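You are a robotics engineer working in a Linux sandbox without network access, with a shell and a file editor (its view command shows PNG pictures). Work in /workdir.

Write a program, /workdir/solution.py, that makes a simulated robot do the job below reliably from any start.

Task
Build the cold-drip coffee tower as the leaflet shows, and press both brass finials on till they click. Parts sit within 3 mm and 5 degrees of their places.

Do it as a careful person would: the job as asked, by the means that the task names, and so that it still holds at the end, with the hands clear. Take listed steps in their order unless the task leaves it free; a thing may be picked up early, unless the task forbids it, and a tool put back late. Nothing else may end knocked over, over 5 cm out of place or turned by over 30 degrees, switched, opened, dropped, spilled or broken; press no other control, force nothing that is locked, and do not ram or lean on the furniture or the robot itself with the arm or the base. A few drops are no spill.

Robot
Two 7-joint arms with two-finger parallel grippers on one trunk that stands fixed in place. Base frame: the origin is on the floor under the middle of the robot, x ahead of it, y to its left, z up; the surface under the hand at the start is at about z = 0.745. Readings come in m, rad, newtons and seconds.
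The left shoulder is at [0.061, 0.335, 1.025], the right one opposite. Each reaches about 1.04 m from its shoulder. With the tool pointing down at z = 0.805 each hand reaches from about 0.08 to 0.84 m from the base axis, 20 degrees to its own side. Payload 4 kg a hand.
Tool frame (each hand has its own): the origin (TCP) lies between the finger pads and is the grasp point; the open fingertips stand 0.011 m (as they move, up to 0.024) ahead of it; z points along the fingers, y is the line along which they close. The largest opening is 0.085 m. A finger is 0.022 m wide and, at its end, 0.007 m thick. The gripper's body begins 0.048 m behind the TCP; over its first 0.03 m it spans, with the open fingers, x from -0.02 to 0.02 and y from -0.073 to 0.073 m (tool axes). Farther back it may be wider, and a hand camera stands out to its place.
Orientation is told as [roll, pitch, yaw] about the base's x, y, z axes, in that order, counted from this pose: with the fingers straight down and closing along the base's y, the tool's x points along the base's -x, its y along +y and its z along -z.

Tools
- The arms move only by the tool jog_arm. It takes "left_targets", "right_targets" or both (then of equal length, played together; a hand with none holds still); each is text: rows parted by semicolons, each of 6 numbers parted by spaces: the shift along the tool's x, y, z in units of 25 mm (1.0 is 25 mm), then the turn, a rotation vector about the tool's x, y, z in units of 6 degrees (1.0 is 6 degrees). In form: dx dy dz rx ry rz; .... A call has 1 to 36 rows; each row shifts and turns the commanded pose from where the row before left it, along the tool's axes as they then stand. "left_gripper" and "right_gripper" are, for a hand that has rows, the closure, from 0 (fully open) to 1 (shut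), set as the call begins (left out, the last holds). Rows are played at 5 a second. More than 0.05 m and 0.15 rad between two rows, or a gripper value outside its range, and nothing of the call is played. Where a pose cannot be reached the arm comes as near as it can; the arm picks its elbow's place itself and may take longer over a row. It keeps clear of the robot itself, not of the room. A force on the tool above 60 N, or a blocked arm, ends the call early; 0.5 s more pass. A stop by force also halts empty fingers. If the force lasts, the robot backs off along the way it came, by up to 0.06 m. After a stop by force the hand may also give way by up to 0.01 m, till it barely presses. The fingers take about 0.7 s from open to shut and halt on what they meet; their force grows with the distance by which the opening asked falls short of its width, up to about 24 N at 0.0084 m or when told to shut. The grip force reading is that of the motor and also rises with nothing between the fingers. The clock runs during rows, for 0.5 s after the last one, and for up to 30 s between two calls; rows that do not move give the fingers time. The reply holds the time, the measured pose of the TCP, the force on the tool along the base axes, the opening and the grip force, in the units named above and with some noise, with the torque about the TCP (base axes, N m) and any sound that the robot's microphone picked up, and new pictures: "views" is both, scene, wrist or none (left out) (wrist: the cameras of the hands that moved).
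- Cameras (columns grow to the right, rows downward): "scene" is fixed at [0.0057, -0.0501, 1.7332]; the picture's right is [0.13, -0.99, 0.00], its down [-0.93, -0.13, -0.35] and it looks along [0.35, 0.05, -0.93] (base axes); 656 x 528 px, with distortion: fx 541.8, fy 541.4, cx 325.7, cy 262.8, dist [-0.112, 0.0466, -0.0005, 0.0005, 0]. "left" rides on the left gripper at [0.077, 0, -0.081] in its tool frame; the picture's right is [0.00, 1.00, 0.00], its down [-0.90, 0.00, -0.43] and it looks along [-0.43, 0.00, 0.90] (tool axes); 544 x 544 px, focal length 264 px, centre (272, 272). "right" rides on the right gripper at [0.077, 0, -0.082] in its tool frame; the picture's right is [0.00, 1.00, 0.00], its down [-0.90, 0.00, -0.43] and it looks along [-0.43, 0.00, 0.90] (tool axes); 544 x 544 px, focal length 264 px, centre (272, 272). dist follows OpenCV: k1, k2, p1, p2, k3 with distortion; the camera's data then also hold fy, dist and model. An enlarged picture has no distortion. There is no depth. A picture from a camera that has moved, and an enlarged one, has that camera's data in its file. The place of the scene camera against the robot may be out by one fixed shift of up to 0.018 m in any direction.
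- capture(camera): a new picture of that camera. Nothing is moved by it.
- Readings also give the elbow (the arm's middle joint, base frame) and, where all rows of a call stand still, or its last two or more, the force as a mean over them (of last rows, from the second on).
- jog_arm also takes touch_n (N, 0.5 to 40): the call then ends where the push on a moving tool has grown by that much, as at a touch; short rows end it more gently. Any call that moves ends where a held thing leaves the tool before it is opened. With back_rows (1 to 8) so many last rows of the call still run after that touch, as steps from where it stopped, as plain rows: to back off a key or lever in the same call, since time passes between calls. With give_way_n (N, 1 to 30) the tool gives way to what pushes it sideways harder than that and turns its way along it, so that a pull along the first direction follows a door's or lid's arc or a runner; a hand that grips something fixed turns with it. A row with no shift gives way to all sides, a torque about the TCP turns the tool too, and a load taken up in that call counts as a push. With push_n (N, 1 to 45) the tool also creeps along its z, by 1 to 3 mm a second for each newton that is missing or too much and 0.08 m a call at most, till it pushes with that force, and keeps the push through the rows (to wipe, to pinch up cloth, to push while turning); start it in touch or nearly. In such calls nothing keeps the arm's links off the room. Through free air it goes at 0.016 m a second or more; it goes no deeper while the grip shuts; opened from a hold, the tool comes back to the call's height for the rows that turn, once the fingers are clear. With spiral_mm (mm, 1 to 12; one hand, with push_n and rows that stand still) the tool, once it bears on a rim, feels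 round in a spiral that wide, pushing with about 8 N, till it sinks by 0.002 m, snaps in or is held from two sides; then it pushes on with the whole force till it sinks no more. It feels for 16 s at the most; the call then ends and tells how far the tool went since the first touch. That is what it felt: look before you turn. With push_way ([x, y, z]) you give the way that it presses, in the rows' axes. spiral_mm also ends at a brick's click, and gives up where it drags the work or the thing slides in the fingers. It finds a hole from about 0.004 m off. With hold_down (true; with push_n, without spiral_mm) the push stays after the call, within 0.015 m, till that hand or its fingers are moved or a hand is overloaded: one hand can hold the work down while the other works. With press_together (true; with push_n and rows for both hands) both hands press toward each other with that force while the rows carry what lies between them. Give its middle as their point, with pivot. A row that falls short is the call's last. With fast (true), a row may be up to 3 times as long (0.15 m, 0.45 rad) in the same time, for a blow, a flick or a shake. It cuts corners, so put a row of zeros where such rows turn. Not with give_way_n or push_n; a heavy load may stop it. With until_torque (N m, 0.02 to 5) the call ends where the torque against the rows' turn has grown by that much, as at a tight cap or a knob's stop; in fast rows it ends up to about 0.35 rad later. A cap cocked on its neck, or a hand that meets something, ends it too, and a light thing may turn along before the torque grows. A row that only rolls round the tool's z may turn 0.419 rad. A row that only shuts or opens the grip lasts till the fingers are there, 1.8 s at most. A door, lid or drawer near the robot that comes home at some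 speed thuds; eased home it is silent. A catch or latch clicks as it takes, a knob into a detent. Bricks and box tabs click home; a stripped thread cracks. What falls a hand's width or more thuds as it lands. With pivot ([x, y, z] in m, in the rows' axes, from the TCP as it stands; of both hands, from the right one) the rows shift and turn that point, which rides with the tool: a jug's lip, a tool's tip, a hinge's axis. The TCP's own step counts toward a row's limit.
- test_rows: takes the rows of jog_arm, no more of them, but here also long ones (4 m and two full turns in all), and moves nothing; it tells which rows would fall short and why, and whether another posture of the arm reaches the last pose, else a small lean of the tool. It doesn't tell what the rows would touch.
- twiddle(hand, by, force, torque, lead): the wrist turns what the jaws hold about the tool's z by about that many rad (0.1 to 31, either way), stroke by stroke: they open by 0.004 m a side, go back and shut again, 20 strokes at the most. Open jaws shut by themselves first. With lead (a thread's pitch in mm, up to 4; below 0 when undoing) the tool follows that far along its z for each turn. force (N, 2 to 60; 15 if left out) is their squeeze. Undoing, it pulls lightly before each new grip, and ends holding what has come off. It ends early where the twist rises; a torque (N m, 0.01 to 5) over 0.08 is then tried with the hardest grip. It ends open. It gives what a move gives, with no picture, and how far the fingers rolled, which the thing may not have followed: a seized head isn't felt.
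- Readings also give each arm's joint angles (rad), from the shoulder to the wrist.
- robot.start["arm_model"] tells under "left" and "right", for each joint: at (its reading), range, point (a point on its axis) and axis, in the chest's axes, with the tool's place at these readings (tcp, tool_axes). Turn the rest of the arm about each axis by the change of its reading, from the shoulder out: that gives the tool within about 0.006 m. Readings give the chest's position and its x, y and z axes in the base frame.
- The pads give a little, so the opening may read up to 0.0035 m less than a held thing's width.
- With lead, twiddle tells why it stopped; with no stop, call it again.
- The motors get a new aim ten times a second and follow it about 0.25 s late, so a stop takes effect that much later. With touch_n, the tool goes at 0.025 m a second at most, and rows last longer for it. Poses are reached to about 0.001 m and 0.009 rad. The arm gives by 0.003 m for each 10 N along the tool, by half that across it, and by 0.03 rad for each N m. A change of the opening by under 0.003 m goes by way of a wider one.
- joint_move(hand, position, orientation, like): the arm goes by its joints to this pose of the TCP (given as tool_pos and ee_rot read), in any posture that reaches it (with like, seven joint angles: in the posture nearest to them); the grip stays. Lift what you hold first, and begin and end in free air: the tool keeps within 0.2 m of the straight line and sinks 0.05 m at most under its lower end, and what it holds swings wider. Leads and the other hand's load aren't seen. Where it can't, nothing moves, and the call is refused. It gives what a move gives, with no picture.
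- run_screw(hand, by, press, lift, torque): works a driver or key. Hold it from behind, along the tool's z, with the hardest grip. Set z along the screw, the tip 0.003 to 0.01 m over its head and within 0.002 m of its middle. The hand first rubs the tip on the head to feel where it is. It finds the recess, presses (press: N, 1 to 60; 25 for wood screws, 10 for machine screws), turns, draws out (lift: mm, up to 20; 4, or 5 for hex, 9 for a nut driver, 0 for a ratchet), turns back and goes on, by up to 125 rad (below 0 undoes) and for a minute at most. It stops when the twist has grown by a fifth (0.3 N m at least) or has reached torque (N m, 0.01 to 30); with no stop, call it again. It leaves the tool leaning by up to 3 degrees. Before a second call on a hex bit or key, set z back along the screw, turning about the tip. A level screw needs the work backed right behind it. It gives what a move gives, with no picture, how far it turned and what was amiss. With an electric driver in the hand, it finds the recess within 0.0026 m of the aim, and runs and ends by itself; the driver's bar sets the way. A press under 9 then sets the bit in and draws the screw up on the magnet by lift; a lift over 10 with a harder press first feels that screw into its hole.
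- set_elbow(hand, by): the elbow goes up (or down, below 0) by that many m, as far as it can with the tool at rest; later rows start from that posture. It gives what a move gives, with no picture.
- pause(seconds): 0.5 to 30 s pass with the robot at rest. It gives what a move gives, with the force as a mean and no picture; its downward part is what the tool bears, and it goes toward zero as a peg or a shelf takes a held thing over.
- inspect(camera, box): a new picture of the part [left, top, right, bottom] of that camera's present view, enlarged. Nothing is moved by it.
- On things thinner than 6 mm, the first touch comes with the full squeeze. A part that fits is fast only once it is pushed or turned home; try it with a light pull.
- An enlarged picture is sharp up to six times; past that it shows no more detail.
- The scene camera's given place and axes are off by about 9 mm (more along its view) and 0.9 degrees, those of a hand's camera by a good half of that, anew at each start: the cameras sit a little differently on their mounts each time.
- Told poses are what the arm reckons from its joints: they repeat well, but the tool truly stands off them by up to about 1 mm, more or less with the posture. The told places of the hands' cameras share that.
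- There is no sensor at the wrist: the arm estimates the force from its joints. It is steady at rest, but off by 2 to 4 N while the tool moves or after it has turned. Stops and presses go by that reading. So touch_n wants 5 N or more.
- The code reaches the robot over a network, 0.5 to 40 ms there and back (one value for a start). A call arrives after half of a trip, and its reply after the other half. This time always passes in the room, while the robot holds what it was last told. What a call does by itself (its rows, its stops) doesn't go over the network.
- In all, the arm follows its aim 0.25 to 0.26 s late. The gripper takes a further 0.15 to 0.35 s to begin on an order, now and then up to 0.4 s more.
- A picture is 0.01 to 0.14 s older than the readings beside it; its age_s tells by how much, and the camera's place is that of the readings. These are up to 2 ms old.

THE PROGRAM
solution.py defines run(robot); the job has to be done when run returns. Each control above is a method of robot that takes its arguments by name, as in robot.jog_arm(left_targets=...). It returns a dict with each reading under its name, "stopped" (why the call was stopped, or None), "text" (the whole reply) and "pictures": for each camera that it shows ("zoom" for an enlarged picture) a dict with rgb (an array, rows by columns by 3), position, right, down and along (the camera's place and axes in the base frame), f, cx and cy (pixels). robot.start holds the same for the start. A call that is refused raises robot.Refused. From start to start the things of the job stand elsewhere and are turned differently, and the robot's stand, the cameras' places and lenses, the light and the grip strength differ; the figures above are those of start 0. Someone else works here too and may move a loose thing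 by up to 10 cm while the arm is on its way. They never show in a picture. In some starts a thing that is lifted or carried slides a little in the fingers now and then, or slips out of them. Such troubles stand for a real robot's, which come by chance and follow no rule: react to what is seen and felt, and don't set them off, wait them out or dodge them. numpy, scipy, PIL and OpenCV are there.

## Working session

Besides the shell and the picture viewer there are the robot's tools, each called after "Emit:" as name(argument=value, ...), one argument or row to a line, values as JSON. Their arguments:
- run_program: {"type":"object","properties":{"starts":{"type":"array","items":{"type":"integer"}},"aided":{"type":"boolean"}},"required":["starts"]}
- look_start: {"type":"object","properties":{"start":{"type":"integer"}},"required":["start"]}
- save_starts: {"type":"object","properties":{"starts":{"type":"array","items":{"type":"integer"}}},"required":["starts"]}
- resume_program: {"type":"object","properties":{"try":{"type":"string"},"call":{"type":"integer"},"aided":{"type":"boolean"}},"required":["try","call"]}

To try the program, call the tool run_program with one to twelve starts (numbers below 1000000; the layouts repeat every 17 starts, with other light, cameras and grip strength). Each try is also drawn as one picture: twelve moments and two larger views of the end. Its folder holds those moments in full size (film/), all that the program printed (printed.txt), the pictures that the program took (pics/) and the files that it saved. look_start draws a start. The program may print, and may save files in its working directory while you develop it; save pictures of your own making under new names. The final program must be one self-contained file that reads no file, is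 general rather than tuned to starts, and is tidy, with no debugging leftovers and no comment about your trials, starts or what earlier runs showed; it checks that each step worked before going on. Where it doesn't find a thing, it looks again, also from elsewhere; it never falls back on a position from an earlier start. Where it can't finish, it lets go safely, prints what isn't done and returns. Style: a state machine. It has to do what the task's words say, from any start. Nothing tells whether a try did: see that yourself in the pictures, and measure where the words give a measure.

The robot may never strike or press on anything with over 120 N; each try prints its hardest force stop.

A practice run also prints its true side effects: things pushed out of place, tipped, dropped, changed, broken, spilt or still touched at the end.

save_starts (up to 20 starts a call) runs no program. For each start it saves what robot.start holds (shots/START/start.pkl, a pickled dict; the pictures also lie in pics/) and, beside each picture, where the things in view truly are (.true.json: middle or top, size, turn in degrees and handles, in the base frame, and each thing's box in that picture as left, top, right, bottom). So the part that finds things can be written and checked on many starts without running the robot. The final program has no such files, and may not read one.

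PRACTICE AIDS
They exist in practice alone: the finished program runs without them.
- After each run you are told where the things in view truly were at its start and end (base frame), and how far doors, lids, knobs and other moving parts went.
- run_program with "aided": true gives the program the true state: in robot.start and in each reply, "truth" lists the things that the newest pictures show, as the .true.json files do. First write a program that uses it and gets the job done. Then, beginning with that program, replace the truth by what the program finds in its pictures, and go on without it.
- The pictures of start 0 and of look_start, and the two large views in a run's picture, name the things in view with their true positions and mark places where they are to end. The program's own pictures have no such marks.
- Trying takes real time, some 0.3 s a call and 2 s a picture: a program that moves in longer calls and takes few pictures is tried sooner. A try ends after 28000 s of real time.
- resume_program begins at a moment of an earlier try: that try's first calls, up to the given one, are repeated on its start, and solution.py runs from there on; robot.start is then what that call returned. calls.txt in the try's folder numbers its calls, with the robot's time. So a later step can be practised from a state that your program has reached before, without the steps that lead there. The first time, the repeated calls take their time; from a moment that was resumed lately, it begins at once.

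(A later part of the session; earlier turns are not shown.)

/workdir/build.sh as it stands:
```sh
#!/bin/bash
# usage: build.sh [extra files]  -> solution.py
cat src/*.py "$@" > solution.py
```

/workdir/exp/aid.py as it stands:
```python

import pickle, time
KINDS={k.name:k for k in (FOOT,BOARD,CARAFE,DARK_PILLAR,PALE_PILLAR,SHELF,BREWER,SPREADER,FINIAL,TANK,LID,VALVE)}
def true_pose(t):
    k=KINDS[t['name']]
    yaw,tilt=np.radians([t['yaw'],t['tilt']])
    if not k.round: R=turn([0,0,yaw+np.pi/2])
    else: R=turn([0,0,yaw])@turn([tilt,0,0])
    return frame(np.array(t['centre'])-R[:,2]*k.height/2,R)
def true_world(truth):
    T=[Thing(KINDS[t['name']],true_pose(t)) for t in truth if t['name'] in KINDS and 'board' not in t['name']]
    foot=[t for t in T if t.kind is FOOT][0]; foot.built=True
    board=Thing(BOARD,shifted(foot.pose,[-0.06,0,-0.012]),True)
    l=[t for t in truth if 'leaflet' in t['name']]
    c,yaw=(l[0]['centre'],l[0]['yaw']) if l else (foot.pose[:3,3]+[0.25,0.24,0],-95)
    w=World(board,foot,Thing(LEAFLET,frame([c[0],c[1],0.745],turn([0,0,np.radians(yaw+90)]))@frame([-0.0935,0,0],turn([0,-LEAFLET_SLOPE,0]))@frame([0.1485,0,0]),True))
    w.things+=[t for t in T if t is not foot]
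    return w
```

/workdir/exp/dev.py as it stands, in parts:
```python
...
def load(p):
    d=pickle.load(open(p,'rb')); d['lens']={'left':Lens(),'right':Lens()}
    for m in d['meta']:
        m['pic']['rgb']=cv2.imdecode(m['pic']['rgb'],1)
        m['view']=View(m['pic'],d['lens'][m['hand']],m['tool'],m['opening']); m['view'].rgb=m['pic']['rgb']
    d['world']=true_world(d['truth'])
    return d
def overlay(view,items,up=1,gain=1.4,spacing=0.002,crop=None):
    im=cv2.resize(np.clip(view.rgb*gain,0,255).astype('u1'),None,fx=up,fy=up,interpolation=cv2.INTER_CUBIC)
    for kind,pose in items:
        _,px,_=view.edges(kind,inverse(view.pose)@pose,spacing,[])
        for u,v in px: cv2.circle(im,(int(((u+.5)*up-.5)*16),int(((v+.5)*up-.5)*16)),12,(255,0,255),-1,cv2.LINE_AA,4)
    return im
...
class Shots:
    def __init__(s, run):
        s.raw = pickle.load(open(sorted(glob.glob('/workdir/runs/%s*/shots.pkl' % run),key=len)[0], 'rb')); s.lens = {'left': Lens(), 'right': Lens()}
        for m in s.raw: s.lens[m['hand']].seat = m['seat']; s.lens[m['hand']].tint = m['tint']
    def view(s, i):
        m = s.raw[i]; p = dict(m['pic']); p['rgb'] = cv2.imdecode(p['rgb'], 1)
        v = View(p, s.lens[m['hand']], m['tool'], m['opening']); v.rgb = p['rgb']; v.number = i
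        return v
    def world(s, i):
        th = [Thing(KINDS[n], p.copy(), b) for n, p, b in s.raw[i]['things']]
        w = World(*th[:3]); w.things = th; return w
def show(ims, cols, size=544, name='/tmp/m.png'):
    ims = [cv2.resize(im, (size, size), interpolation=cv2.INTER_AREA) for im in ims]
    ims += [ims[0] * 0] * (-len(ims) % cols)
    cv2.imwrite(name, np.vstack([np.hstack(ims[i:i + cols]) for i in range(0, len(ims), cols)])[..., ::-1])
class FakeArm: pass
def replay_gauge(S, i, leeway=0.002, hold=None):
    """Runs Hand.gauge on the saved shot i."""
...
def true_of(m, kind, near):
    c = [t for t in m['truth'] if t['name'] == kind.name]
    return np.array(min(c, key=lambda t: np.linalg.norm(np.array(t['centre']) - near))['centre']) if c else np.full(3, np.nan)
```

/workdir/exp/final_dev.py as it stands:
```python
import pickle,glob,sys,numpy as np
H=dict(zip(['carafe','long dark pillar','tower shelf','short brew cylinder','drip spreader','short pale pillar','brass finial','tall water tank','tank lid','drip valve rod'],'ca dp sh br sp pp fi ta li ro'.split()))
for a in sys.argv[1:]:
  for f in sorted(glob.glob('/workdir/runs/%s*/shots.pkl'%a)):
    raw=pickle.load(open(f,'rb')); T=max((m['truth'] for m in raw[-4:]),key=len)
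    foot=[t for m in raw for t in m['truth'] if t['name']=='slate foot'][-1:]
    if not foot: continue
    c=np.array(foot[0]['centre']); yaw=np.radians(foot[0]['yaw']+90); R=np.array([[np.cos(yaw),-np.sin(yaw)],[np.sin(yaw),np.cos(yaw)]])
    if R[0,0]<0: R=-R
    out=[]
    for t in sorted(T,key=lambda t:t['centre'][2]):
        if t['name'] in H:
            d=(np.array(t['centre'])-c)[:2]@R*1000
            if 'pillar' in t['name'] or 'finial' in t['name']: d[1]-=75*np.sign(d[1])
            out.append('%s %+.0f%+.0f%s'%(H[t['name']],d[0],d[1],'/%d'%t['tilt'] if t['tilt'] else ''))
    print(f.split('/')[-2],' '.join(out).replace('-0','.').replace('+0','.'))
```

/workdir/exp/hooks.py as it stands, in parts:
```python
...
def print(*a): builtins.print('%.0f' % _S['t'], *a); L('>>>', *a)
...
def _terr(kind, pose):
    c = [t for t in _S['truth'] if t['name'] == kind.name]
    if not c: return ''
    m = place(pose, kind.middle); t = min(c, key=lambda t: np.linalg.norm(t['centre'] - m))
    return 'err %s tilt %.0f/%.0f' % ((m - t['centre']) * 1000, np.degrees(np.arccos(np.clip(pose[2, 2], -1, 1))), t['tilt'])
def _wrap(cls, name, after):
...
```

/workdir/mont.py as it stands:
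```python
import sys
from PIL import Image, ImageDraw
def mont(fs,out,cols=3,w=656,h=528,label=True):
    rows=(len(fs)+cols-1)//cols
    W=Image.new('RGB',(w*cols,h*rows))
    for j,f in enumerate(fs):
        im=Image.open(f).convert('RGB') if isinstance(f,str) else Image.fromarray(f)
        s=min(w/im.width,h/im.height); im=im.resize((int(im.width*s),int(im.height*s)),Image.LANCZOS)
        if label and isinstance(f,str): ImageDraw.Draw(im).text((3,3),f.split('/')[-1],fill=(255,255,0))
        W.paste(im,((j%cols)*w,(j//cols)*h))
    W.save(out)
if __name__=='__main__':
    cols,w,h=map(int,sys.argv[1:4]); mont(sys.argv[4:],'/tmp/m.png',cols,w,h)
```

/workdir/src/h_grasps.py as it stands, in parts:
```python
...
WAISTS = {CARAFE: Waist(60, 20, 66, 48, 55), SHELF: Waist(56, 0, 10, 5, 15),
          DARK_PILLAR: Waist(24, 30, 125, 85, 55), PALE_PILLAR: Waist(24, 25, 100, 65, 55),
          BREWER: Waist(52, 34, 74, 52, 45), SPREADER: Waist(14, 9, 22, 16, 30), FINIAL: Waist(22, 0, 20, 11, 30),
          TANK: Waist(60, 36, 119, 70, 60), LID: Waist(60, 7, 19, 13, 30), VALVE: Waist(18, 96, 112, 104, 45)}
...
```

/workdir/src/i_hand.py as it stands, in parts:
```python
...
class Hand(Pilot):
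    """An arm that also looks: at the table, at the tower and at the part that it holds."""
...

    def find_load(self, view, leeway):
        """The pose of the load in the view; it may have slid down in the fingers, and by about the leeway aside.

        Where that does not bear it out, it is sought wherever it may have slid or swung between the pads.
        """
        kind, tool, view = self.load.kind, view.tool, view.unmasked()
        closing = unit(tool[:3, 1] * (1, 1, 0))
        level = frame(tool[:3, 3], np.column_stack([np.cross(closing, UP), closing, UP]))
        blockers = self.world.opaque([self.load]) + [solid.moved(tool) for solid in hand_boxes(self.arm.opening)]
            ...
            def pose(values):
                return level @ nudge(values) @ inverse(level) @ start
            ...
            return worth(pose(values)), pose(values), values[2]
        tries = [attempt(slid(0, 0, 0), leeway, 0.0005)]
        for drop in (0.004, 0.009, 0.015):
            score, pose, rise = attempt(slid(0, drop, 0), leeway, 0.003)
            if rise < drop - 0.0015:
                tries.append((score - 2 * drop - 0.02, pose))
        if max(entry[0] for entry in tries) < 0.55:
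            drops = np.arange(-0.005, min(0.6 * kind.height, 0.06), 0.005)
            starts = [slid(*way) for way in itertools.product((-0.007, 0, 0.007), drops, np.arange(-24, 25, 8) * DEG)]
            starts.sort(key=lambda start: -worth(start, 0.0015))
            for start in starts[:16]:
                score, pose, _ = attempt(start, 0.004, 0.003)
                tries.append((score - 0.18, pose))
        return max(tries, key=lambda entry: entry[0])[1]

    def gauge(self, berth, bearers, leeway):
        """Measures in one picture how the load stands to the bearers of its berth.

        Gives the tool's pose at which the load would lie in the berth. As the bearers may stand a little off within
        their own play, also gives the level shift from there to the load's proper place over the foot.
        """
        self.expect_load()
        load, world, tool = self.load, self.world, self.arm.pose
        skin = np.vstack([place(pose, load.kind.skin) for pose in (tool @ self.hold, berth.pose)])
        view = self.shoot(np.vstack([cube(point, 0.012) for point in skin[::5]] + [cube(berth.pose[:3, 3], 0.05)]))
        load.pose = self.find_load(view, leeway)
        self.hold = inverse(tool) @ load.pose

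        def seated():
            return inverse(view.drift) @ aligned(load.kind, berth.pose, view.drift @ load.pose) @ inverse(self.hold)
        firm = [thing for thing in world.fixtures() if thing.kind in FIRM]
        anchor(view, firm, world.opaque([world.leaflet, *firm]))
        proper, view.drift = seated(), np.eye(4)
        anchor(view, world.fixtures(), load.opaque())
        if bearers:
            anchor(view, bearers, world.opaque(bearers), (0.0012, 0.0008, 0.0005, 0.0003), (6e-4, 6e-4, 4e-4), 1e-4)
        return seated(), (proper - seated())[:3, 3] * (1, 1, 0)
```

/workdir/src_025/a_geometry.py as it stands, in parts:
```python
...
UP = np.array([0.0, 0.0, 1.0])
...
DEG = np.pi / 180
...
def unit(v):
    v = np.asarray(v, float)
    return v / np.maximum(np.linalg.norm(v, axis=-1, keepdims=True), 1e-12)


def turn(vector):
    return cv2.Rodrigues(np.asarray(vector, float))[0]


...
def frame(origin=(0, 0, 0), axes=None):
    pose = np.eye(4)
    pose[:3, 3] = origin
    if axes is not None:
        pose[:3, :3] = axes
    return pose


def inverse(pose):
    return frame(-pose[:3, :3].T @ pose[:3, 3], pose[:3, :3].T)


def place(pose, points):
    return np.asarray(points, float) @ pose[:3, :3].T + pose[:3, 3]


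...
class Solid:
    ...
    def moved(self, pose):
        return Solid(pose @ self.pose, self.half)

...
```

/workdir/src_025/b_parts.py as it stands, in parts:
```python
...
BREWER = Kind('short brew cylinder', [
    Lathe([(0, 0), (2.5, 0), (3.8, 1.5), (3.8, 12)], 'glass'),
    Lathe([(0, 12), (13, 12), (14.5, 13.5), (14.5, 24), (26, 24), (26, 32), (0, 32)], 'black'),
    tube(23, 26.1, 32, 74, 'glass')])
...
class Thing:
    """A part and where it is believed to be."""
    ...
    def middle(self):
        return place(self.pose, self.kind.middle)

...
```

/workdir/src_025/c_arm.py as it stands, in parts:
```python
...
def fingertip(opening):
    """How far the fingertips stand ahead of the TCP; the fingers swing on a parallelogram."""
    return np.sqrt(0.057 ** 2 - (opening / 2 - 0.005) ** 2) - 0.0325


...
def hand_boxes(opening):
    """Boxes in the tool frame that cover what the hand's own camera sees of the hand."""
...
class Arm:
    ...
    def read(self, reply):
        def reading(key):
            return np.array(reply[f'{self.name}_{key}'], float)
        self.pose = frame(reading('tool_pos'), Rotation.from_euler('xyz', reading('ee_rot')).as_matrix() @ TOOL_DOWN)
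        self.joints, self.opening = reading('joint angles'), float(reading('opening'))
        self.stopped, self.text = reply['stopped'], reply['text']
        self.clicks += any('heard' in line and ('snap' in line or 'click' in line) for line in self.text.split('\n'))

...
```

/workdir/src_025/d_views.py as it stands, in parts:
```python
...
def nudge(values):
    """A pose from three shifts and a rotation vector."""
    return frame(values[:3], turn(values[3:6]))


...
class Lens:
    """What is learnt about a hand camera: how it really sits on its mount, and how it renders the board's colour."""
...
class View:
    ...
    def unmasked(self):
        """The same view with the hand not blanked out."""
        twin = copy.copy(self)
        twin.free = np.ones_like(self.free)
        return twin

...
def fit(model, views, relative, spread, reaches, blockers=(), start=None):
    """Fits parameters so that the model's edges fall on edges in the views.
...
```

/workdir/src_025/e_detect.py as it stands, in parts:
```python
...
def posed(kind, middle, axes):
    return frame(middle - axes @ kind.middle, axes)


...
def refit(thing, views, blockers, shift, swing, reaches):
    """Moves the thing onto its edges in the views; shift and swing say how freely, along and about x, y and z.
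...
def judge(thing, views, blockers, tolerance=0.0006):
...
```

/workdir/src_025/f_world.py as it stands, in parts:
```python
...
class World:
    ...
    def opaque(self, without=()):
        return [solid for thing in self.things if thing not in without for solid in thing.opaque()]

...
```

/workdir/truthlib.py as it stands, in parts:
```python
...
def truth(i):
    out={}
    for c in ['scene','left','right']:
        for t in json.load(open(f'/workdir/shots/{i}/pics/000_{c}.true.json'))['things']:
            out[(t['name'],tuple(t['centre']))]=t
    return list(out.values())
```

```bash
cd /workdir && python3 exp/final_dev.py 030 && grep -n -B16 -A22 "not in its place" runs/030_start120/log.txt | cut -c1-200; for f in runs/030*/log.txt; do echo -n "$(basename $(dirname $f)): down>5mm $(grep ' down ' $f | awk -F'[][]' '{split($2,a," "); if (a[3]>5) n++} END{print n+0}') plans $(grep -c PLAN $f) putback $(grep -c PUT_BACK $f) noconf $(grep -c 'confirm False' $f) reviews $(grep -c REVIEW $f); "; done
```

```text
030_start120 ca -1. dp .+1 dp .. sh +1. br .. sp .+1 pp .+1 pp .. sh +1. fi .. fi .+1 ta +1. ro +1. li +2.
030_start121 ca +1. dp .. dp .. sh .+1 br +1. sp +1-1 pp .. pp .. sh .+1 fi .. fi .. ta .+1 ro +1+2 li .+2
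030_start122 ca -1. dp .. dp .. sh .. br .. sp +1. pp .. pp .+1 sh .. fi .+1 fi .. ta .-1 ro .. li ..
030_start123 ca .. dp .. dp .. sh .. br +1. sp .-1 pp +1. pp .. sh +1. fi +1. fi .. ta +1+1 ro .. li +1.
030_start124 ca .+1 dp .. dp .. sh .+1 br .. sp -1. pp .+1 pp .. sh .+1 fi .+1 fi .. ta +1+2 ro .+1 li .+2
030_start125 ca +1. dp .. dp .. sh +1. br .. sp +1. pp .. pp .. sh .. fi .. fi .. ta +1. ro +1. li +2.
030_start126 ca +1. dp .. dp .. sh .. br .. sp .. pp .. pp .. sh .. fi .. fi .. ta .+1 ro .+2 li .+2
030_start127 ca .. dp .. dp .. sh +1. br +1. sp .+1 pp .. pp .. sh .. fi .. fi .. ta .. ro .+1 li .+1
030_start128 ca +1+1 dp .. dp .. sh .. br +1. sp .-1 pp .. pp .-1 sh .. fi .. fi .-1 ta .. ro -1. li -1.
030_start129 ca .. dp .+1 dp .. sh +1+1 br .. sp .-1 pp +1+1 pp .. sh +1. fi +1+1 fi .. ta .. ro .+2 li .+1
030_start130 ca .+1 dp .. dp .. sh .. br +1+1 sp +1+2 pp .. pp .. sh .-1 fi .. fi .. ta .-1 ro +1. li +1.
030_start131 ca +1. dp .. dp .. sh .. br -1-1 sp .-1 pp .. pp +1. sh +1. fi +1. fi .. ta +2. ro +1. li +1.
53-  373   down [ 0.  -0.  13.9] F [ 0.4 -0.7  2. ] open 51.1 
54-  376   gauge #49 slid [0.3 0.5 0.3] 0.3 deg drift [-1.5 -1.1  0.4] trim [-0.8 -0.4] to go [ -0.2   0.6 -49.5] err [ 8.6 36.3 -0.7] tilt 0/53
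55-  382   gauge #50 slid [-0.3 -0.   0.1] 0.0 deg drift [-1.2 -1.   0.1] trim [-0.6 -0.3] to go [  0.1   1.  -28.2] err [ 8.  35.9 -0.8] tilt 0/53
56-  391   down [ 0.2  0.3 14. ] F [-1.6  1.1 -0.6] open 51.1 
57-  393   gauge #51 slid [0.3 0.7 0.1] 0.9 deg drift [-1.2 -1.1  0.2] trim [-0.6 -0.5] to go [  0.6   0.5 -48.9] err [ 8.6 36.8 -1.2] tilt 1/53
58-  399   gauge #52 slid [-0.1 -0.1  0.2] 0.0 deg drift [-1.2 -1.   0.4] trim [-0.5 -0.6] to go [  0.1  -0.4 -28.4] err [ 8.1 36.2 -0.8] tilt 0/54
59-  408   down [ 0.8  1.9 14.3] F [-0.3 -1.2  3.8] open 51.1 
60-  410   gauge #53 slid [0.2 0.6 0.2] 1.5 deg drift [-1.3 -0.8  0.3] trim [-0.7 -0.4] to go [ -0.9  -2.7 -48.9] err [ 9.2 36.7 -1.3] tilt 2/54
61-  416   gauge #54 slid [-0.2 -0.3  0. ] 0.0 deg drift [-1.2 -1.1  0.2] trim [-0.6 -0.5] to go [ -0.1   0.1 -27.9] err [ 9.1 36.8 -2.1] tilt 0/55
62-  424   down [-0.8 -1.6 13.5] F [ 0.1 -1.8  3.2] open 51.1 
63-  427   gauge #55 slid [-0.9 -4.5 -7.7] 1.2 deg drift [-1.4 -1.   0.3] trim [-0.7 -0.5] to go [  2.1   6.  -41.2] err [ 8.  32.4 -9.8] tilt 1/55
64-  432   gauge #56 slid [ 0.1 -0.1  0.3] 0.0 deg drift [-1.2 -0.9  0.3] trim [-0.8 -0.3] to go [ -0.9   0.  -28. ] err [ 8.1 31.8 -8.2] tilt 0/54
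65-  442   down [-1.8  1.7  6.9] F [-1.   0.6  3.2] open 51.1 
66-  446   misfit short brew cylinder [57] inf [ 0.8 -3.1 13.4] 2.7 err [  8.9  34.8 -13.8] tilt 0/46
67-  446 REVIEW call 253
68-  475   misfit short brew cylinder [58, 59, 60, 61] inf [-0.5 -0.1  0.1] 1.1 err [  8.9  34.8 -13.8] tilt 0/46
69:  475 >>> The short brew cylinder is not in its place.
70-  475   misfit tower shelf [58, 59, 60, 61] 0.12 [0.3 0.4 0.1] 0.4 err [-1.1 -0.2  0.2] tilt 0/0
71-  475   misfit short brew cylinder [58, 59, 60, 61] inf [-0.5 -0.1  0.1] 1.1 err [  8.9  34.8 -13.8] tilt 0/46
72-  482   escape right
73-  521 SURVEY call 313
74-  521   search cpu 10 12 ['short brew cylinder'] [('short brew cylinder', [0.485, -0.009, 0.94], 45), ('short brew cylinder', [0.233, 0.147, 0.777], 48), ('short brew cylinder', [0.237, 0.194, 0.77
75-  521   found [('short brew cylinder', [0.485, -0.009, 0.94], 45)]
76-  521 PLAN 4 short brew cylinder [0.485, -0.009, 0.94] right (45.0, True) cost 2.2 -104/1 90/44 bearers 1 cpu 3 call 313
77-  544   identify #71 0.37 tilt 46
78-  544   confirm True [ 0.3 -0.1  0.3] err [-0.9  0.   1.1] tilt 47/46
79-  552   identify #72 0.37 tilt 46
80-  552   confirm True [ 0.3 -0.   0.3] err [-0.9  0.   1.1] tilt 47/46
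81-  565   gauge #73 slid [-0.3  1.3  0.3] 1.5 deg drift [-0.6 -1.1  0.1] trim [-0.7 -1. ] to go [  0.5   1.  -89. ] err [0.1 0.4 1.2] tilt 1/1
82-  569   gauge #74 slid [0.1 0.2 0.1] 0.0 deg drift [-0.6 -1.2 -0.5] trim [-0.8 -1.1] to go [ -0.2  -0.3 -27.6] err [-0.3  0.4  1.3] tilt 0/0
83-  578   down [-0.6 -1.5  0.3] F [1.1 1.5 0.7] open 50.8 
84-  581   misfit short brew cylinder [75] 0.43 [-0.5 -1.7  1.2] 0.2 err [-0.1  0.8  0.2] tilt 0/0
85-  581 PLAN 5 drip spreader [0.486, 0.196, 0.77] left (7.5, True) cost 6.0 -149/7 45/7 bearers 1 cpu 8 call 339
86-  613   identify #77 0.46 tilt 0
87-  613   confirm True [-0.4 -1.  -0. ] err [-0.2  1.2 -0.3] tilt 0/0
88-  618   identify #78 0.48 tilt 1
89-  618   confirm True [-0.4 -1.   0. ] err [-0.2  1.1 -0.3] tilt 0/0
90-  640   gauge #79 slid [-0.1 -0.   0.3] 0.4 deg drift [-0.4  0.6 -0.2] trim [-0.6  0.5] to go [  0.   -1.  -69.4] err [-0.7 -0.8 -0.2] tilt 0/0
91-  643   gauge #80 slid [-0.   0.3  0.3] 0.0 deg drift [-0.5  0.5 -0.1] trim [-0.5  1. ] to go [ -0.3  -1.2 -10.3] err [-1.3 -0.6  0.6] tilt 0/0
030_start120: down>5mm 5 plans 15 putback 0 noconf 0 reviews 2; 030_start121: down>5mm 1 plans 16 putback 0 noconf 0 reviews 4; 030_start122: down>5mm 1 plans 14 putback 0 noconf 0 reviews 1; 030_start123: down>5mm 2 plans 17 putback 0 noconf 0 reviews 4; 030_start124: down>5mm 1 plans 17 putback 0 noconf 1 reviews 2; 030_start125: down>5mm 0 plans 16 putback 0 noconf 0 reviews 3; 030_start126: down>5mm 0 plans 14 putback 0 noconf 0 reviews 1; 030_start127: down>5mm 1 plans 14 putback 0 noconf 0 reviews 1; 030_start128: down>5mm 0 plans 17 putback 0 noconf 1 reviews 2; 030_start129: down>5mm 3 plans 14 putback 0 noconf 0 reviews 1; 030_start130: down>5mm 1 plans 14 putback 0 noconf 0 reviews 2; 030_start131: down>5mm 0 plans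 15 putback 0 noconf 0 reviews 2; 
```

```bash
cd /workdir && sed -n 42,53p runs/030_start120/log.txt | cut -c1-200; cat > /tmp/a.py <<'E'
exec(open('/workdir/exp/dev.py').read())
S=Shots('030_start120')
ims=[]
for i in (45,46,47,48,50,57):
    v=S.view(i); m=S.raw[i]; W=S.world(i)
    items=[]
    if m['load'] is not None: items=[(BREWER,m['tool']@m['hold'])]
    ims.append(overlay(v,items)); print(i,m['state'],m['opening'])
show(ims,3,480)
E
OMP_NUM_THREADS=1 python3 /tmp/a.py
```

```text
  299   gauge #41 slid [ 0.1 -0.5  0.4] 0.3 deg drift [-0.6  0.6  0.1] trim [-0.  0.] to go [ -0.1   0.8 -91.3] err [0.6 0.4 2.4] tilt 0/0
  303   gauge #42 slid [-0.1  0.1 -0. ] 0.1 deg drift [-0.4  0.3  0.1] trim [ 0. -0.] to go [ -0.4  -0.8 -30.6] err [-0.3  0.3  1.7] tilt 0/0
  312   down [0.6 0.7 2.1] F [-1.1 -0.5 -2.6] open 56.0 
  316   misfit tower shelf [43] 0.49 [0.5 1.1 1.5] 0.0 err [-1.1 -0.2  0.2] tilt 0/0
  316 PLAN 4 short brew cylinder [0.379, 0.447, 0.771] left (52.5, True) cost 2.7 -85/37 -104/52 bearers 1 cpu 2 call 200
  324   identify #45 0.44 tilt 90
  324   confirm True [ 0.5 -0.4  0.1] err [-0.3  1.8  0.9] tilt 90/90
  336   identify #46 0.39 tilt 90
  336   confirm True [ 0.5 -0.5  0.1] err [-0.3  1.7  0.8] tilt 90/90
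  358   gauge #47 slid [-0.3  0.   0.2] 1.6 deg drift [-1.3 -0.6  0.1] trim [-0.7 -0.1] to go [  2.    2.3 -87.2] err [ 8.3 35.6 -0.7] tilt 2/51
  365   gauge #48 slid [-0.3  0.1  0.1] 0.0 deg drift [-1.5 -0.8  0.2] trim [-0.7 -0.5] to go [ -0.   -0.7 -28.6] err [ 8.4 35.4 -1.5] tilt 0/53
  373   down [ 0.  -0.  13.9] F [ 0.4 -0.7  2. ] open 51.1 
45 overlook 0.0851
46 approach 0.064
47 seat 0.0511
48 seat 0.0511
50 seat 0.0511
57 check 0.0644
```

View /tmp/m.png

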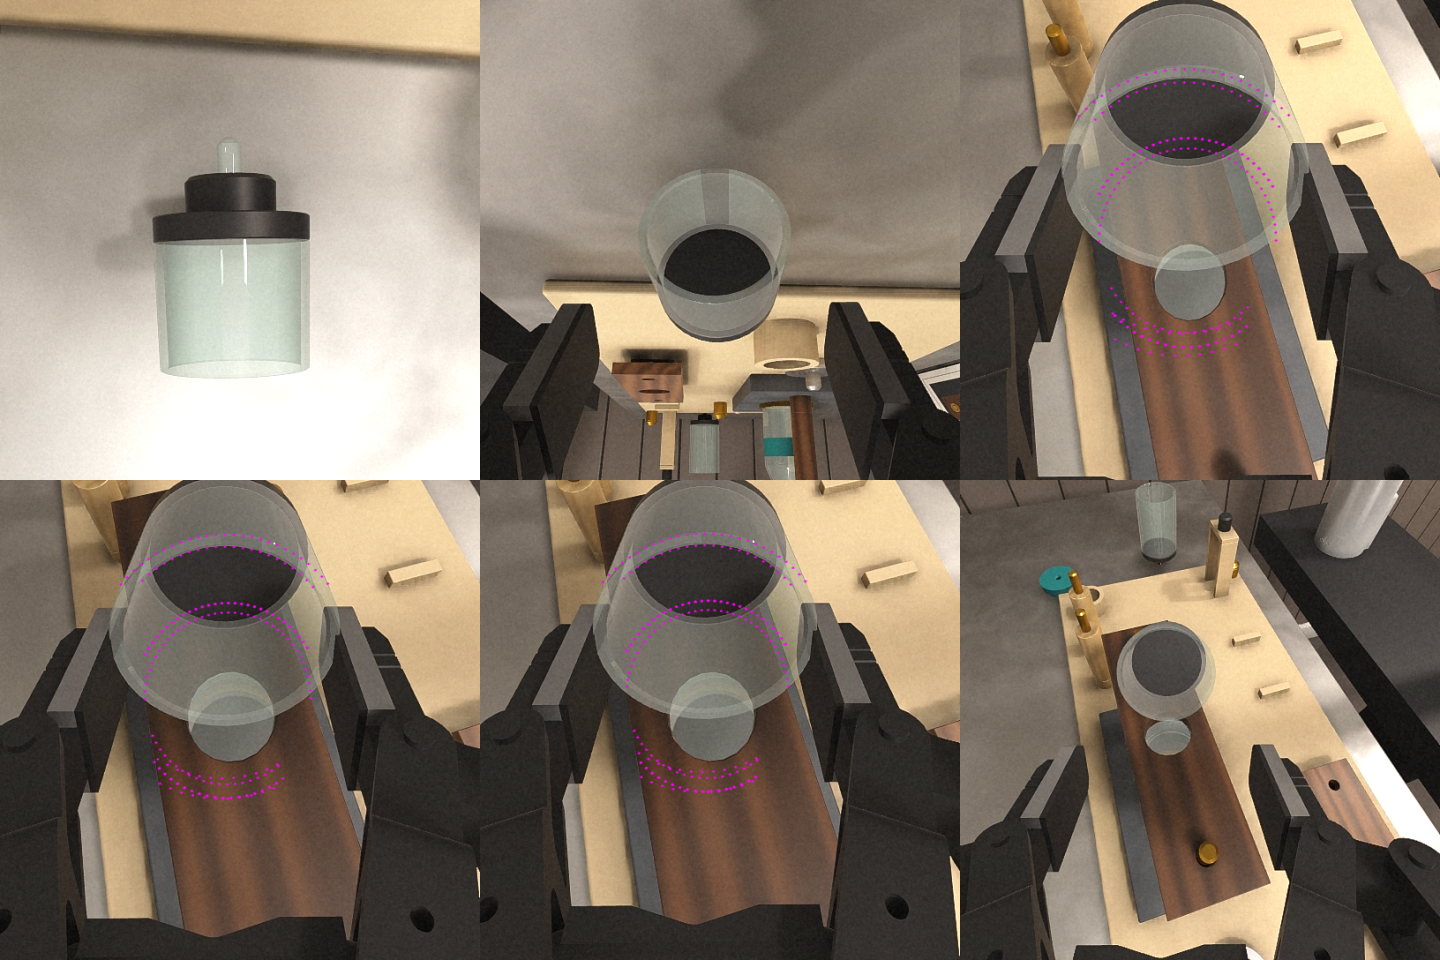

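```bash
cd /workdir && cat exp/regress.py | head -40; cat > /tmp/b.py <<'E'
exec(open('/workdir/exp/dev.py').read())
import inspect
src=open('/workdir/src/i_hand.py').read()
S=Shots('030_start120')
for label,a,b in (('old','',''),('wide','np.arange(-24, 25, 8)','np.arange(-64, 65, 8)')):
    s=src.replace(a,b) if a else src
    s=s.replace("        return max(tries, key=lambda entry: entry[0])[1]\n\n    def gauge","        print('   ',np.round(sorted([e[0] for e in tries])[::-1][:5],2),round(tries[0][0],2)); return max(tries, key=lambda entry: entry[0])[1]\n\n    def gauge")
    exec(s)
    for i in (47,48,50):
        t=time.time(); r,h,v,_=replay_gauge(S,i,0.005)
        print(label,i,'tilt %.0f'%np.degrees(np.arccos(h.load.pose[2,2])),(h.load.middle()-true_of(S.raw[i],BREWER,h.load.middle()))*1000,'%.1fs'%(time.time()-t))
E
OMP_NUM_THREADS=1 python3 /tmp/b.py
```

```text
import sys
exec(open('/workdir/exp/dev.py').read().replace('/workdir/src/',"/workdir/%s/"%sys.argv[1]))
np.set_printoptions(precision=5)
S=Shots('023_start34')
print(np.sort(hand_spheres(0.04,0.002),0).sum(0), len(grasps_of(TANK)), grasps_of(LID)[0][0].cost, grasps_of(TANK)[3][2].cost)
w=find_fixtures([S.view(2),S.view(3)]); print([t.middle() for t in w.things])
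W=S.world(20); idx=[i for i,m in enumerate(S.raw[:24]) if m['hand']=='left' and m['state']=='orient'][1:]
print(calibrate(S.lens['left'],[S.view(i) for i in idx],W), S.lens['left'].tint)
views=[S.view(i) for i in range(2,16)]
W.things=W.things[:3]
print([(round(m,4),t.middle()) for m,t in search(W,[FINIAL,LID],views,False)[:5]])
for i,m in enumerate(S.raw):
    if m['state']=='approach' and m['things'][m['target']][0] in('brass finial','tank lid'):
        W=S.world(i); t=W.things[m['target']]; print(identify(W,t,[S.view(i-1),S.view(i)]),t.middle(),t.pose[:3,2])
for i in (104,105,110,111,116,117):
    r,h,v,b=replay_gauge(S,i); print(i,r[:3,3],h.trim*1000)
W=S.world(100); follow_shift(W,[S.view(i) for i in (119,120,121,122)]); print(free_spots(W,W.things[-1],1,2))
    [0.26 0.23 0.22 0.21 0.2 ] 0.26
old 47 tilt 2 [ 8.26 35.59 -0.74] 4.3s
    [0.25 0.24 0.23 0.22 0.15] 0.25
old 48 tilt 1 [ 8.48 35.82 -1.42] 3.4s
    [0.27 0.26 0.25 0.24 0.14] 0.26
old 50 tilt 2 [  7.09  28.5  -11.73] 3.4s
    [0.37 0.35 0.28 0.28 0.26] 0.26
wide 47 tilt 54 [ 8.69 33.99 23.39] 7.2s
    [0.36 0.34 0.32 0.27 0.27] 0.25
wide 48 tilt 57 [ 9.15 34.55 22.95] 6.6s
    [0.35 0.34 0.33 0.27 0.26] 0.26
wide 50 tilt 57 [ 8.59 34.78 23.25] 6.3s
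```

```bash
cd /workdir && cat > /tmp/b.py <<'E'
exec(open('/workdir/exp/dev.py').read())
src=open('/workdir/src/i_hand.py').read()
S=Shots('030_start120')
exec(src.replace('np.arange(-24, 25, 8)','np.arange(-64, 65, 8)'))
ims=[]
i=47; m=S.raw[i]
r,h,v,_=replay_gauge(S,i,0.005)
ims.append(overlay(v,[(BREWER,h.load.pose)]))
tool=m['tool']; T=true_of(m,BREWER,h.load.middle())
print('expected middle in tool',place(inverse(tool),place(tool@m['hold'],BREWER.middle))*1000,'axis',m['hold'][:3,2])
print('true middle in tool',place(inverse(tool),T)*1000, 'found',place(inverse(tool),h.load.middle())*1000,(inverse(tool)@h.load.pose)[:3,2], BREWER.middle, BREWER.height)
print([t for t in m['truth'] if t['name']==BREWER.name])
best=[]
for sg in (1,-1):
  for a in range(44,60,2):
    closing=unit(tool[:3,1]*(1,1,0)); th=Thing(BREWER,posed(BREWER,T,turn(closing*sg*a*DEG)))
    vv=v.unmasked(); bl=[s.moved(tool) for s in hand_boxes(m['opening'])]
    refit(th,[vv],bl,0.002,0.03,(0.002,0.001,0.0005)); j=judge(th,[vv],bl,0.0006); best.append((j.edges,j.colours,sg*a,th.pose))
e,c,a,p=max(best,key=lambda x:x[0]); print(e,c,a,place(inverse(tool),place(p,BREWER.middle))*1000,(inverse(tool)@p)[:3,2])
ims.append(overlay(v,[(BREWER,p)])); show(ims,2,500)
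E
OMP_NUM_THREADS=1 python3 /tmp/b.py
```

```text
expected middle in tool [-13.47   0.01  13.94] axis [ 0.79 -0.   -0.61]
true middle in tool [ 9.58 -0.77 42.36] found [ 6.76 -0.39  0.29] [-0.03 -0.   -1.  ] [0.   0.   0.04] 0.074
[{'name': 'short brew cylinder', 'centre': [0.486, -0.011, 1.013], 'size': [0.052, 0.052, 0.074], 'yaw': 172.0, 'tilt': 51, 'foot_top_z': [0.967, 1.059]}]
0.7390633568873803 0.9743029094800728 50 [11.03  0.13 42.26] [ 0.02  0.02 -1.  ]
```

View /tmp/m.png

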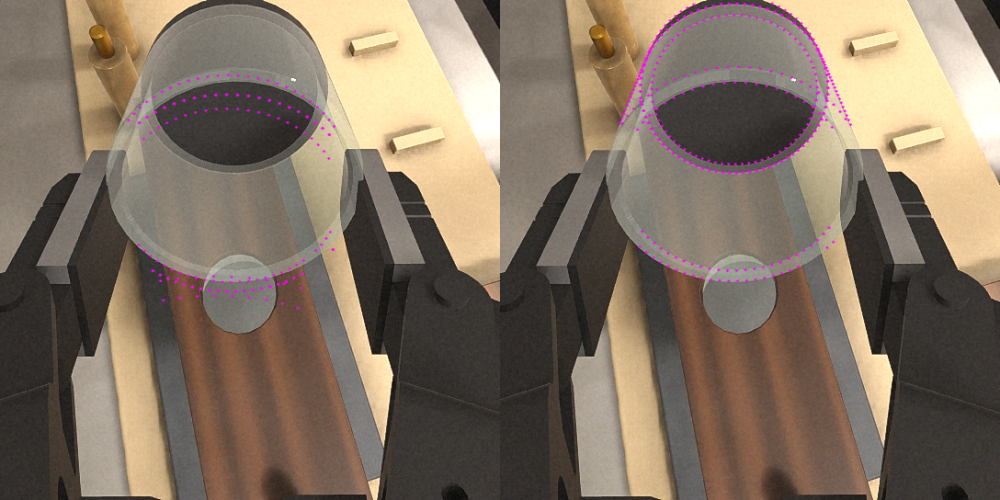

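```bash
cd /workdir && cat > exp/loads.py <<'E'
"""Replays find_load on the saved gauge shots; prints score and error against the truth."""
exec(open('/workdir/exp/dev.py').read())
src=open(sys.argv[1]).read().replace("        return max(tries, key=lambda entry: entry[0])[1]\n\n    def gauge","        global BEST; BEST=(max(e[0] for e in tries),len(tries)); return max(tries, key=lambda entry: entry[0])[1]\n\n    def gauge")
exec(src)
out=[]; only=pickle.load(open(sys.argv[4],'rb')) if len(sys.argv)>4 else None
for run in sorted(sum((glob.glob('/workdir/runs/%s*/shots.pkl'%r) for r in sys.argv[3].split(',')),[])):
    name=run.split('/')[-2]
    if only is not None and not any(n==name for n,_ in only): continue
    S=Shots(name+'/../'+name[:-1]+'['+name[-1]+']') if False else Shots.__new__(Shots)
    S.raw=pickle.load(open(run,'rb')); S.lens={'left':Lens(),'right':Lens()}
    for m in S.raw: S.lens[m['hand']].seat=m['seat']; S.lens[m['hand']].tint=m['tint']
    for i,m in enumerate(S.raw):
        if m['state']!='seat' or m['load'] is None or not m['truth']: continue
        if (S.raw[i-1]['state']=='seat') if only is None else (name,i) not in only: continue
        W=S.world(i); v=S.view(i)
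        h=Hand.__new__(Hand); h.world=W; h.load=W.things[m['load']]; h.hold=m['hold'].copy(); h.arm=FakeArm(); h.arm.pose=m['tool']; h.arm.opening=m['opening']
        turned=abs(h.load.pose[2,2])<0.99
        t=time.process_time(); p=h.find_load(v,0.005 if turned else 0.002); k=h.load.kind
        c=[x for x in m['truth'] if x['name']==k.name]
        if not c: continue
        mid=place(p,k.middle); tr=min(c,key=lambda x:np.linalg.norm(x['centre']-mid))
        out.append(dict(run=name,i=i,kind=k.name,score=BEST[0],n=BEST[1],err=np.linalg.norm(mid-tr['centre'])*1000,tilt=np.degrees(np.arccos(min(1,p[2,2]))),true=tr['tilt'],turned=turned,cpu=time.process_time()-t))
pickle.dump(out,open(sys.argv[2],'wb'))
E
export OMP_NUM_THREADS=1; (timeout 560 python3 exp/loads.py src/i_hand.py /tmp/l1.pkl 029,028,026,024 & timeout 560 python3 exp/loads.py src/i_hand.py /tmp/l2.pkl 030,023; wait); python3 - <<'E'
import pickle,numpy as np
o=pickle.load(open('/tmp/l1.pkl','rb'))+pickle.load(open('/tmp/l2.pkl','rb'))
print(len(o),'searched',sum(x['n']>8 for x in o),np.percentile([x['score'] for x in o],[1,5,10,25,50]).round(2))
for x in sorted(o,key=lambda x:x['score']):
    if x['score']<0.42 or x['err']>5.5 or abs(x['tilt']-x['true'])>3.5: print(x['run'],x['i'],x['kind'],'%.2f n%d err %.1f tilt %.0f/%.0f'%(x['score'],x['n'],x['err'],x['tilt'],x['true']),'turned'*int(x['turned']))
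E
```

```text
508 searched 23 [0.47 0.57 0.62 0.7  0.77]
030_start120 47 short brew cylinder 0.26 n20 err 36.5 tilt 2/51 turned
028_start111 115 tall water tank 0.43 n20 err 3.1 tilt 4/8 turned
029_start23 35 long dark pillar 0.46 n20 err 2.9 tilt 2/6 
023_start29 144 tank lid 0.66 n4 err 1.4 tilt 1/5 
029_start64 85 brass finial 0.76 n4 err 7.7 tilt 91/95 
028_start111 49 long dark pillar 0.77 n4 err 2.5 tilt 2/6 turned
```

```bash
cd /workdir && python3 - <<'E'
p='src/i_hand.py'; s=open(p).read()
a=s.index("    def find_load(self, view, leeway):"); b=s.index("    def gauge(self")
new='''    def pinched(self, height, across, swing):
        """The load's pose in the tool frame if it has swung, and the pads hold it at this height and so far aside."""
        axes = turn((0, swing, 0)) @ self.hold[:3, :3]
        pads = np.array([0, 0, fingertip(self.arm.opening) - 0.015]) + across * np.cross((0, 1, 0), axes[:, 2])
        return frame(pads - height * axes[:, 2], axes)

    def find_load(self, view, leeway):
        """The pose of the load in the view; it may have slid down in the fingers, and by about the leeway aside.

        Where that does not bear it out, it is sought farther and farther, wherever the pads may still hold it.
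        """
        kind, tool, view = self.load.kind, view.tool, view.unmasked()
        closing = unit(tool[:3, 1] * (1, 1, 0))
        level = frame(tool[:3, 3], np.column_stack([np.cross(closing, UP), closing, UP]))
        blockers = self.world.opaque([self.load]) + [solid.moved(tool) for solid in hand_boxes(self.arm.opening)]

        def slid(ahead, drop, swing):
            return level @ nudge((ahead, 0, -drop, 0, swing, 0)) @ inverse(level) @ tool @ self.hold

        def worth(pose, tolerance=0.0006):
            verdict = judge(Thing(kind, pose), [view], blockers, tolerance)
            return verdict.edges - 0.6 * max(0.0, 0.45 - verdict.colours)

        def attempt(start, leeway, rise):
            def pose(values):
                return level @ nudge(values) @ inverse(level) @ start
            spread = np.minimum(leeway * np.array([1, 1, 5, 5, 10, 5]), (1, 0.0005, rise, 0.005, 0.05, 0.005))
            values, _ = fit(kind, [view], lambda values, _: inverse(view.pose) @ pose(values),
                            spread, (0.6 * leeway + 0.001, 0.0015, 0.001, 0.0005, 0.0003), blockers)
            return worth(pose(values)), pose(values), values[2]

        def seek(starts, charge):
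            likeliest = sorted(starts, key=lambda start: -worth(start, 0.0015))[:16]
            return [(score - charge, pose) for score, pose, _ in (attempt(start, 0.004, 0.003) for start in likeliest)]
        tries = [attempt(slid(0, 0, 0), leeway, 0.0005)]
        for drop in (0.004, 0.009, 0.015):
            score, pose, rise = attempt(slid(0, drop, 0), leeway, 0.003)
            if rise < drop - 0.0015:
                tries.append((score - 2 * drop - 0.02, pose))
        if max(entry[0] for entry in tries) < 0.55:
            drops = np.arange(-0.005, min(0.6 * kind.height, 0.06), 0.005)
            ways = itertools.product((-0.007, 0, 0.007), drops, np.arange(-24, 25, 8) * DEG)
            tries += seek((slid(*way) for way in ways), 0.18)
        if max(entry[0] for entry in tries) < 0.4:
            heights = np.arange(WAISTS[kind].low - 10, WAISTS[kind].high + 11, 5) / 1000
            ways = itertools.product(heights, np.arange(-0.015, 0.016, 0.005), np.arange(-80, 81, 8) * DEG)
            tries += seek((tool @ self.pinched(*way) for way in ways), 0.25)
        return max(tries, key=lambda entry: entry[0])[1]

'''
open(p,'w').write(s[:a]+new+s[b:])
import pickle
o=pickle.load(open('/tmp/l1.pkl','rb'))+pickle.load(open('/tmp/l2.pkl','rb'))
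pickle.dump([(x['run'],x['i']) for x in o if x['n']>8]+[('030_start120',i) for i in (48,50,55)],open('/tmp/only.pkl','wb'))
E
export OMP_NUM_THREADS=1; sed 's/< 0.4:/< 0.9:/' src/i_hand.py > /tmp/forced.py
(timeout 560 python3 exp/loads.py src/i_hand.py /tmp/l3.pkl 030,029,028,026,024,023 /tmp/only.pkl & timeout 560 python3 exp/loads.py /tmp/forced.py /tmp/l4.pkl 030,029,028,026,024,023 /tmp/only.pkl; wait); python3 - <<'E'
import pickle
for x,y in zip(*[pickle.load(open(f,'rb')) for f in('/tmp/l3.pkl','/tmp/l4.pkl')]):
    print(x['run'],x['i'],x['kind'][-10:],*['| %.2f err %.1f tilt %.0f/%.0f %.0fs'%(x['score'],x['err'],x['tilt'],x['true'],x['cpu']) for x in (x,y)])
E
```

```text
Traceback (most recent call last):
  File "<stdin>", line 2, in <module>
FileNotFoundError: [Errno 2] No such file or directory: '/tmp/l4.pkl'
```

```bash
cd /workdir && grep -n "def pinched\|def seek" src/i_hand.py; ls -la /tmp/l*.pkl; pgrep -af loads.py; python3 - <<'E'
import pickle
for x in pickle.load(open('/tmp/l3.pkl','rb')):
    print(x['run'],x['i'],x['kind'][-10:],'| %.2f err %.1f tilt %.0f/%.0f %.0fs'%(x['score'],x['err'],x['tilt'],x['true'],x['cpu']))
E
```

```text
87:    def pinched(self, height, across, swing):
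118:        def seek(starts, charge):
-rw-r--r-- 1 agent agent 27101 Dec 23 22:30 /tmp/l1.pkl
-rw-r--r-- 1 agent agent 27106 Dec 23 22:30 /tmp/l2.pkl
-rw-r--r-- 1 agent agent  3169 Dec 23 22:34 /tmp/l3.pkl
023_start29 24 carafe | 0.54 err 2.4 tilt 1/0 4s
023_start32 23 carafe | 0.55 err 1.6 tilt 0/0 4s
023_start34 23 carafe | 0.49 err 2.3 tilt 0/0 3s
023_start36 23 carafe | 0.47 err 2.0 tilt 0/0 3s
024_start39 59 ale pillar | 0.57 err 4.5 tilt 7/7 5s
024_start44 29 ark pillar | 0.58 err 2.5 tilt 0/0 3s
024_start45 23 carafe | 0.51 err 2.7 tilt 0/0 3s
026_start111 134 water tank | 0.49 err 2.6 tilt 0/1 5s
028_start111 35 carafe | 0.54 err 2.5 tilt 0/0 5s
028_start111 85 ale pillar | 0.66 err 3.2 tilt 3/3 4s
028_start111 115 water tank | 0.43 err 3.1 tilt 4/8 5s
029_start111 120 water tank | 0.47 err 2.7 tilt 1/1 4s
029_start19 23 carafe | 0.47 err 2.1 tilt 0/0 3s
029_start23 23 carafe | 0.53 err 0.7 tilt 1/0 3s
029_start23 35 ark pillar | 0.46 err 2.9 tilt 2/6 3s
029_start50 23 carafe | 0.54 err 2.7 tilt 2/2 3s
030_start120 47 w cylinder | 0.46 err 1.6 tilt 51/51 29s
030_start120 48 w cylinder | 0.41 err 1.6 tilt 53/53 30s
030_start120 50 w cylinder | 0.42 err 1.8 tilt 53/53 29s
030_start120 55 w cylinder | 0.42 err 2.0 tilt 55/55 29s
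030_start123 89 ale pillar | 0.48 err 2.3 tilt 3/5 5s
030_start123 123 water tank | 0.56 err 1.3 tilt 1/1 4s
030_start125 23 carafe | 0.53 err 1.7 tilt 0/0 3s
030_start129 89 water tank | 0.48 err 2.6 tilt 1/0 3s
030_start130 23 carafe | 0.49 err 1.9 tilt 0/0 3s
030_start131 23 carafe | 0.52 err 2.1 tilt 0/0 3s
```

```bash
cd /workdir && ./build.sh && cp solution.py solution_031.py && rm -rf src_031 && cp -r src src_031 && python3 -c "import ast;ast.parse(open('solution.py').read())" && awk 'length>120' solution.py | wc -l && wc -l solution.py && grep -n -i -E "open\(|pickle|truth|debug|todo|start [0-9]|trial[s ]run" solution.py; sed -n 1,40p solution.py; python3 -m pyflakes solution.py 2>&1 | head; ls runs | sed 's/.*_start//' | sort -n | uniq | tr '\n' ' '
```

```text
0
2368 solution.py
"""Builds the cold-drip coffee tower of the leaflet with two arms and their hand cameras.

Parts are found by fitting models of their shapes to the pictures. The work is a state machine (class Job):

    wake -> orient -> survey -> plan
    plan -> overlook -> approach -> take -> carry -> seat -> (press) -> release -> check -> plan
    plan -> review -> finish                                    when all steps of the leaflet are done
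    carry, seat -> put_back -> carry                            when a part cannot be brought to its place
    any state -> recover -> review -> survey -> plan            after a setback

Poses are 4 x 4 matrices in the base frame; lengths are metres, angles radians.
"""
import copy
import functools
import itertools
from dataclasses import dataclass

import cv2
import numpy as np
from scipy.spatial.transform import Rotation


# ---------------------------------------------------------------- geometry

UP = np.array([0.0, 0.0, 1.0])
TOOL_DOWN = np.diag([-1.0, 1.0, -1.0])
DEG = np.pi / 180


class Setback(Exception):
    """A step did not work out; the state machine decides what comes next."""


def unit(v):
    v = np.asarray(v, float)
    return v / np.maximum(np.linalg.norm(v, axis=-1, keepdims=True), 1e-12)


def turn(vector):
    return cv2.Rodrigues(np.asarray(vector, float))[0]
python3.13: No module named pyflakes
0 4 5 6 7 9 10 11 12 13 14 16 17 18 19 20 21 22 23 24 25 26 27 28 29 30 31 32 33 34 35 36 37 38 39 40 41 42 43 44 45 46 47 48 50 53 64 67 71 81 89 102 103 104 106 109 111 115 116 117 118 120 121 122 123 124 125 126 127 128 129 130 131 
```

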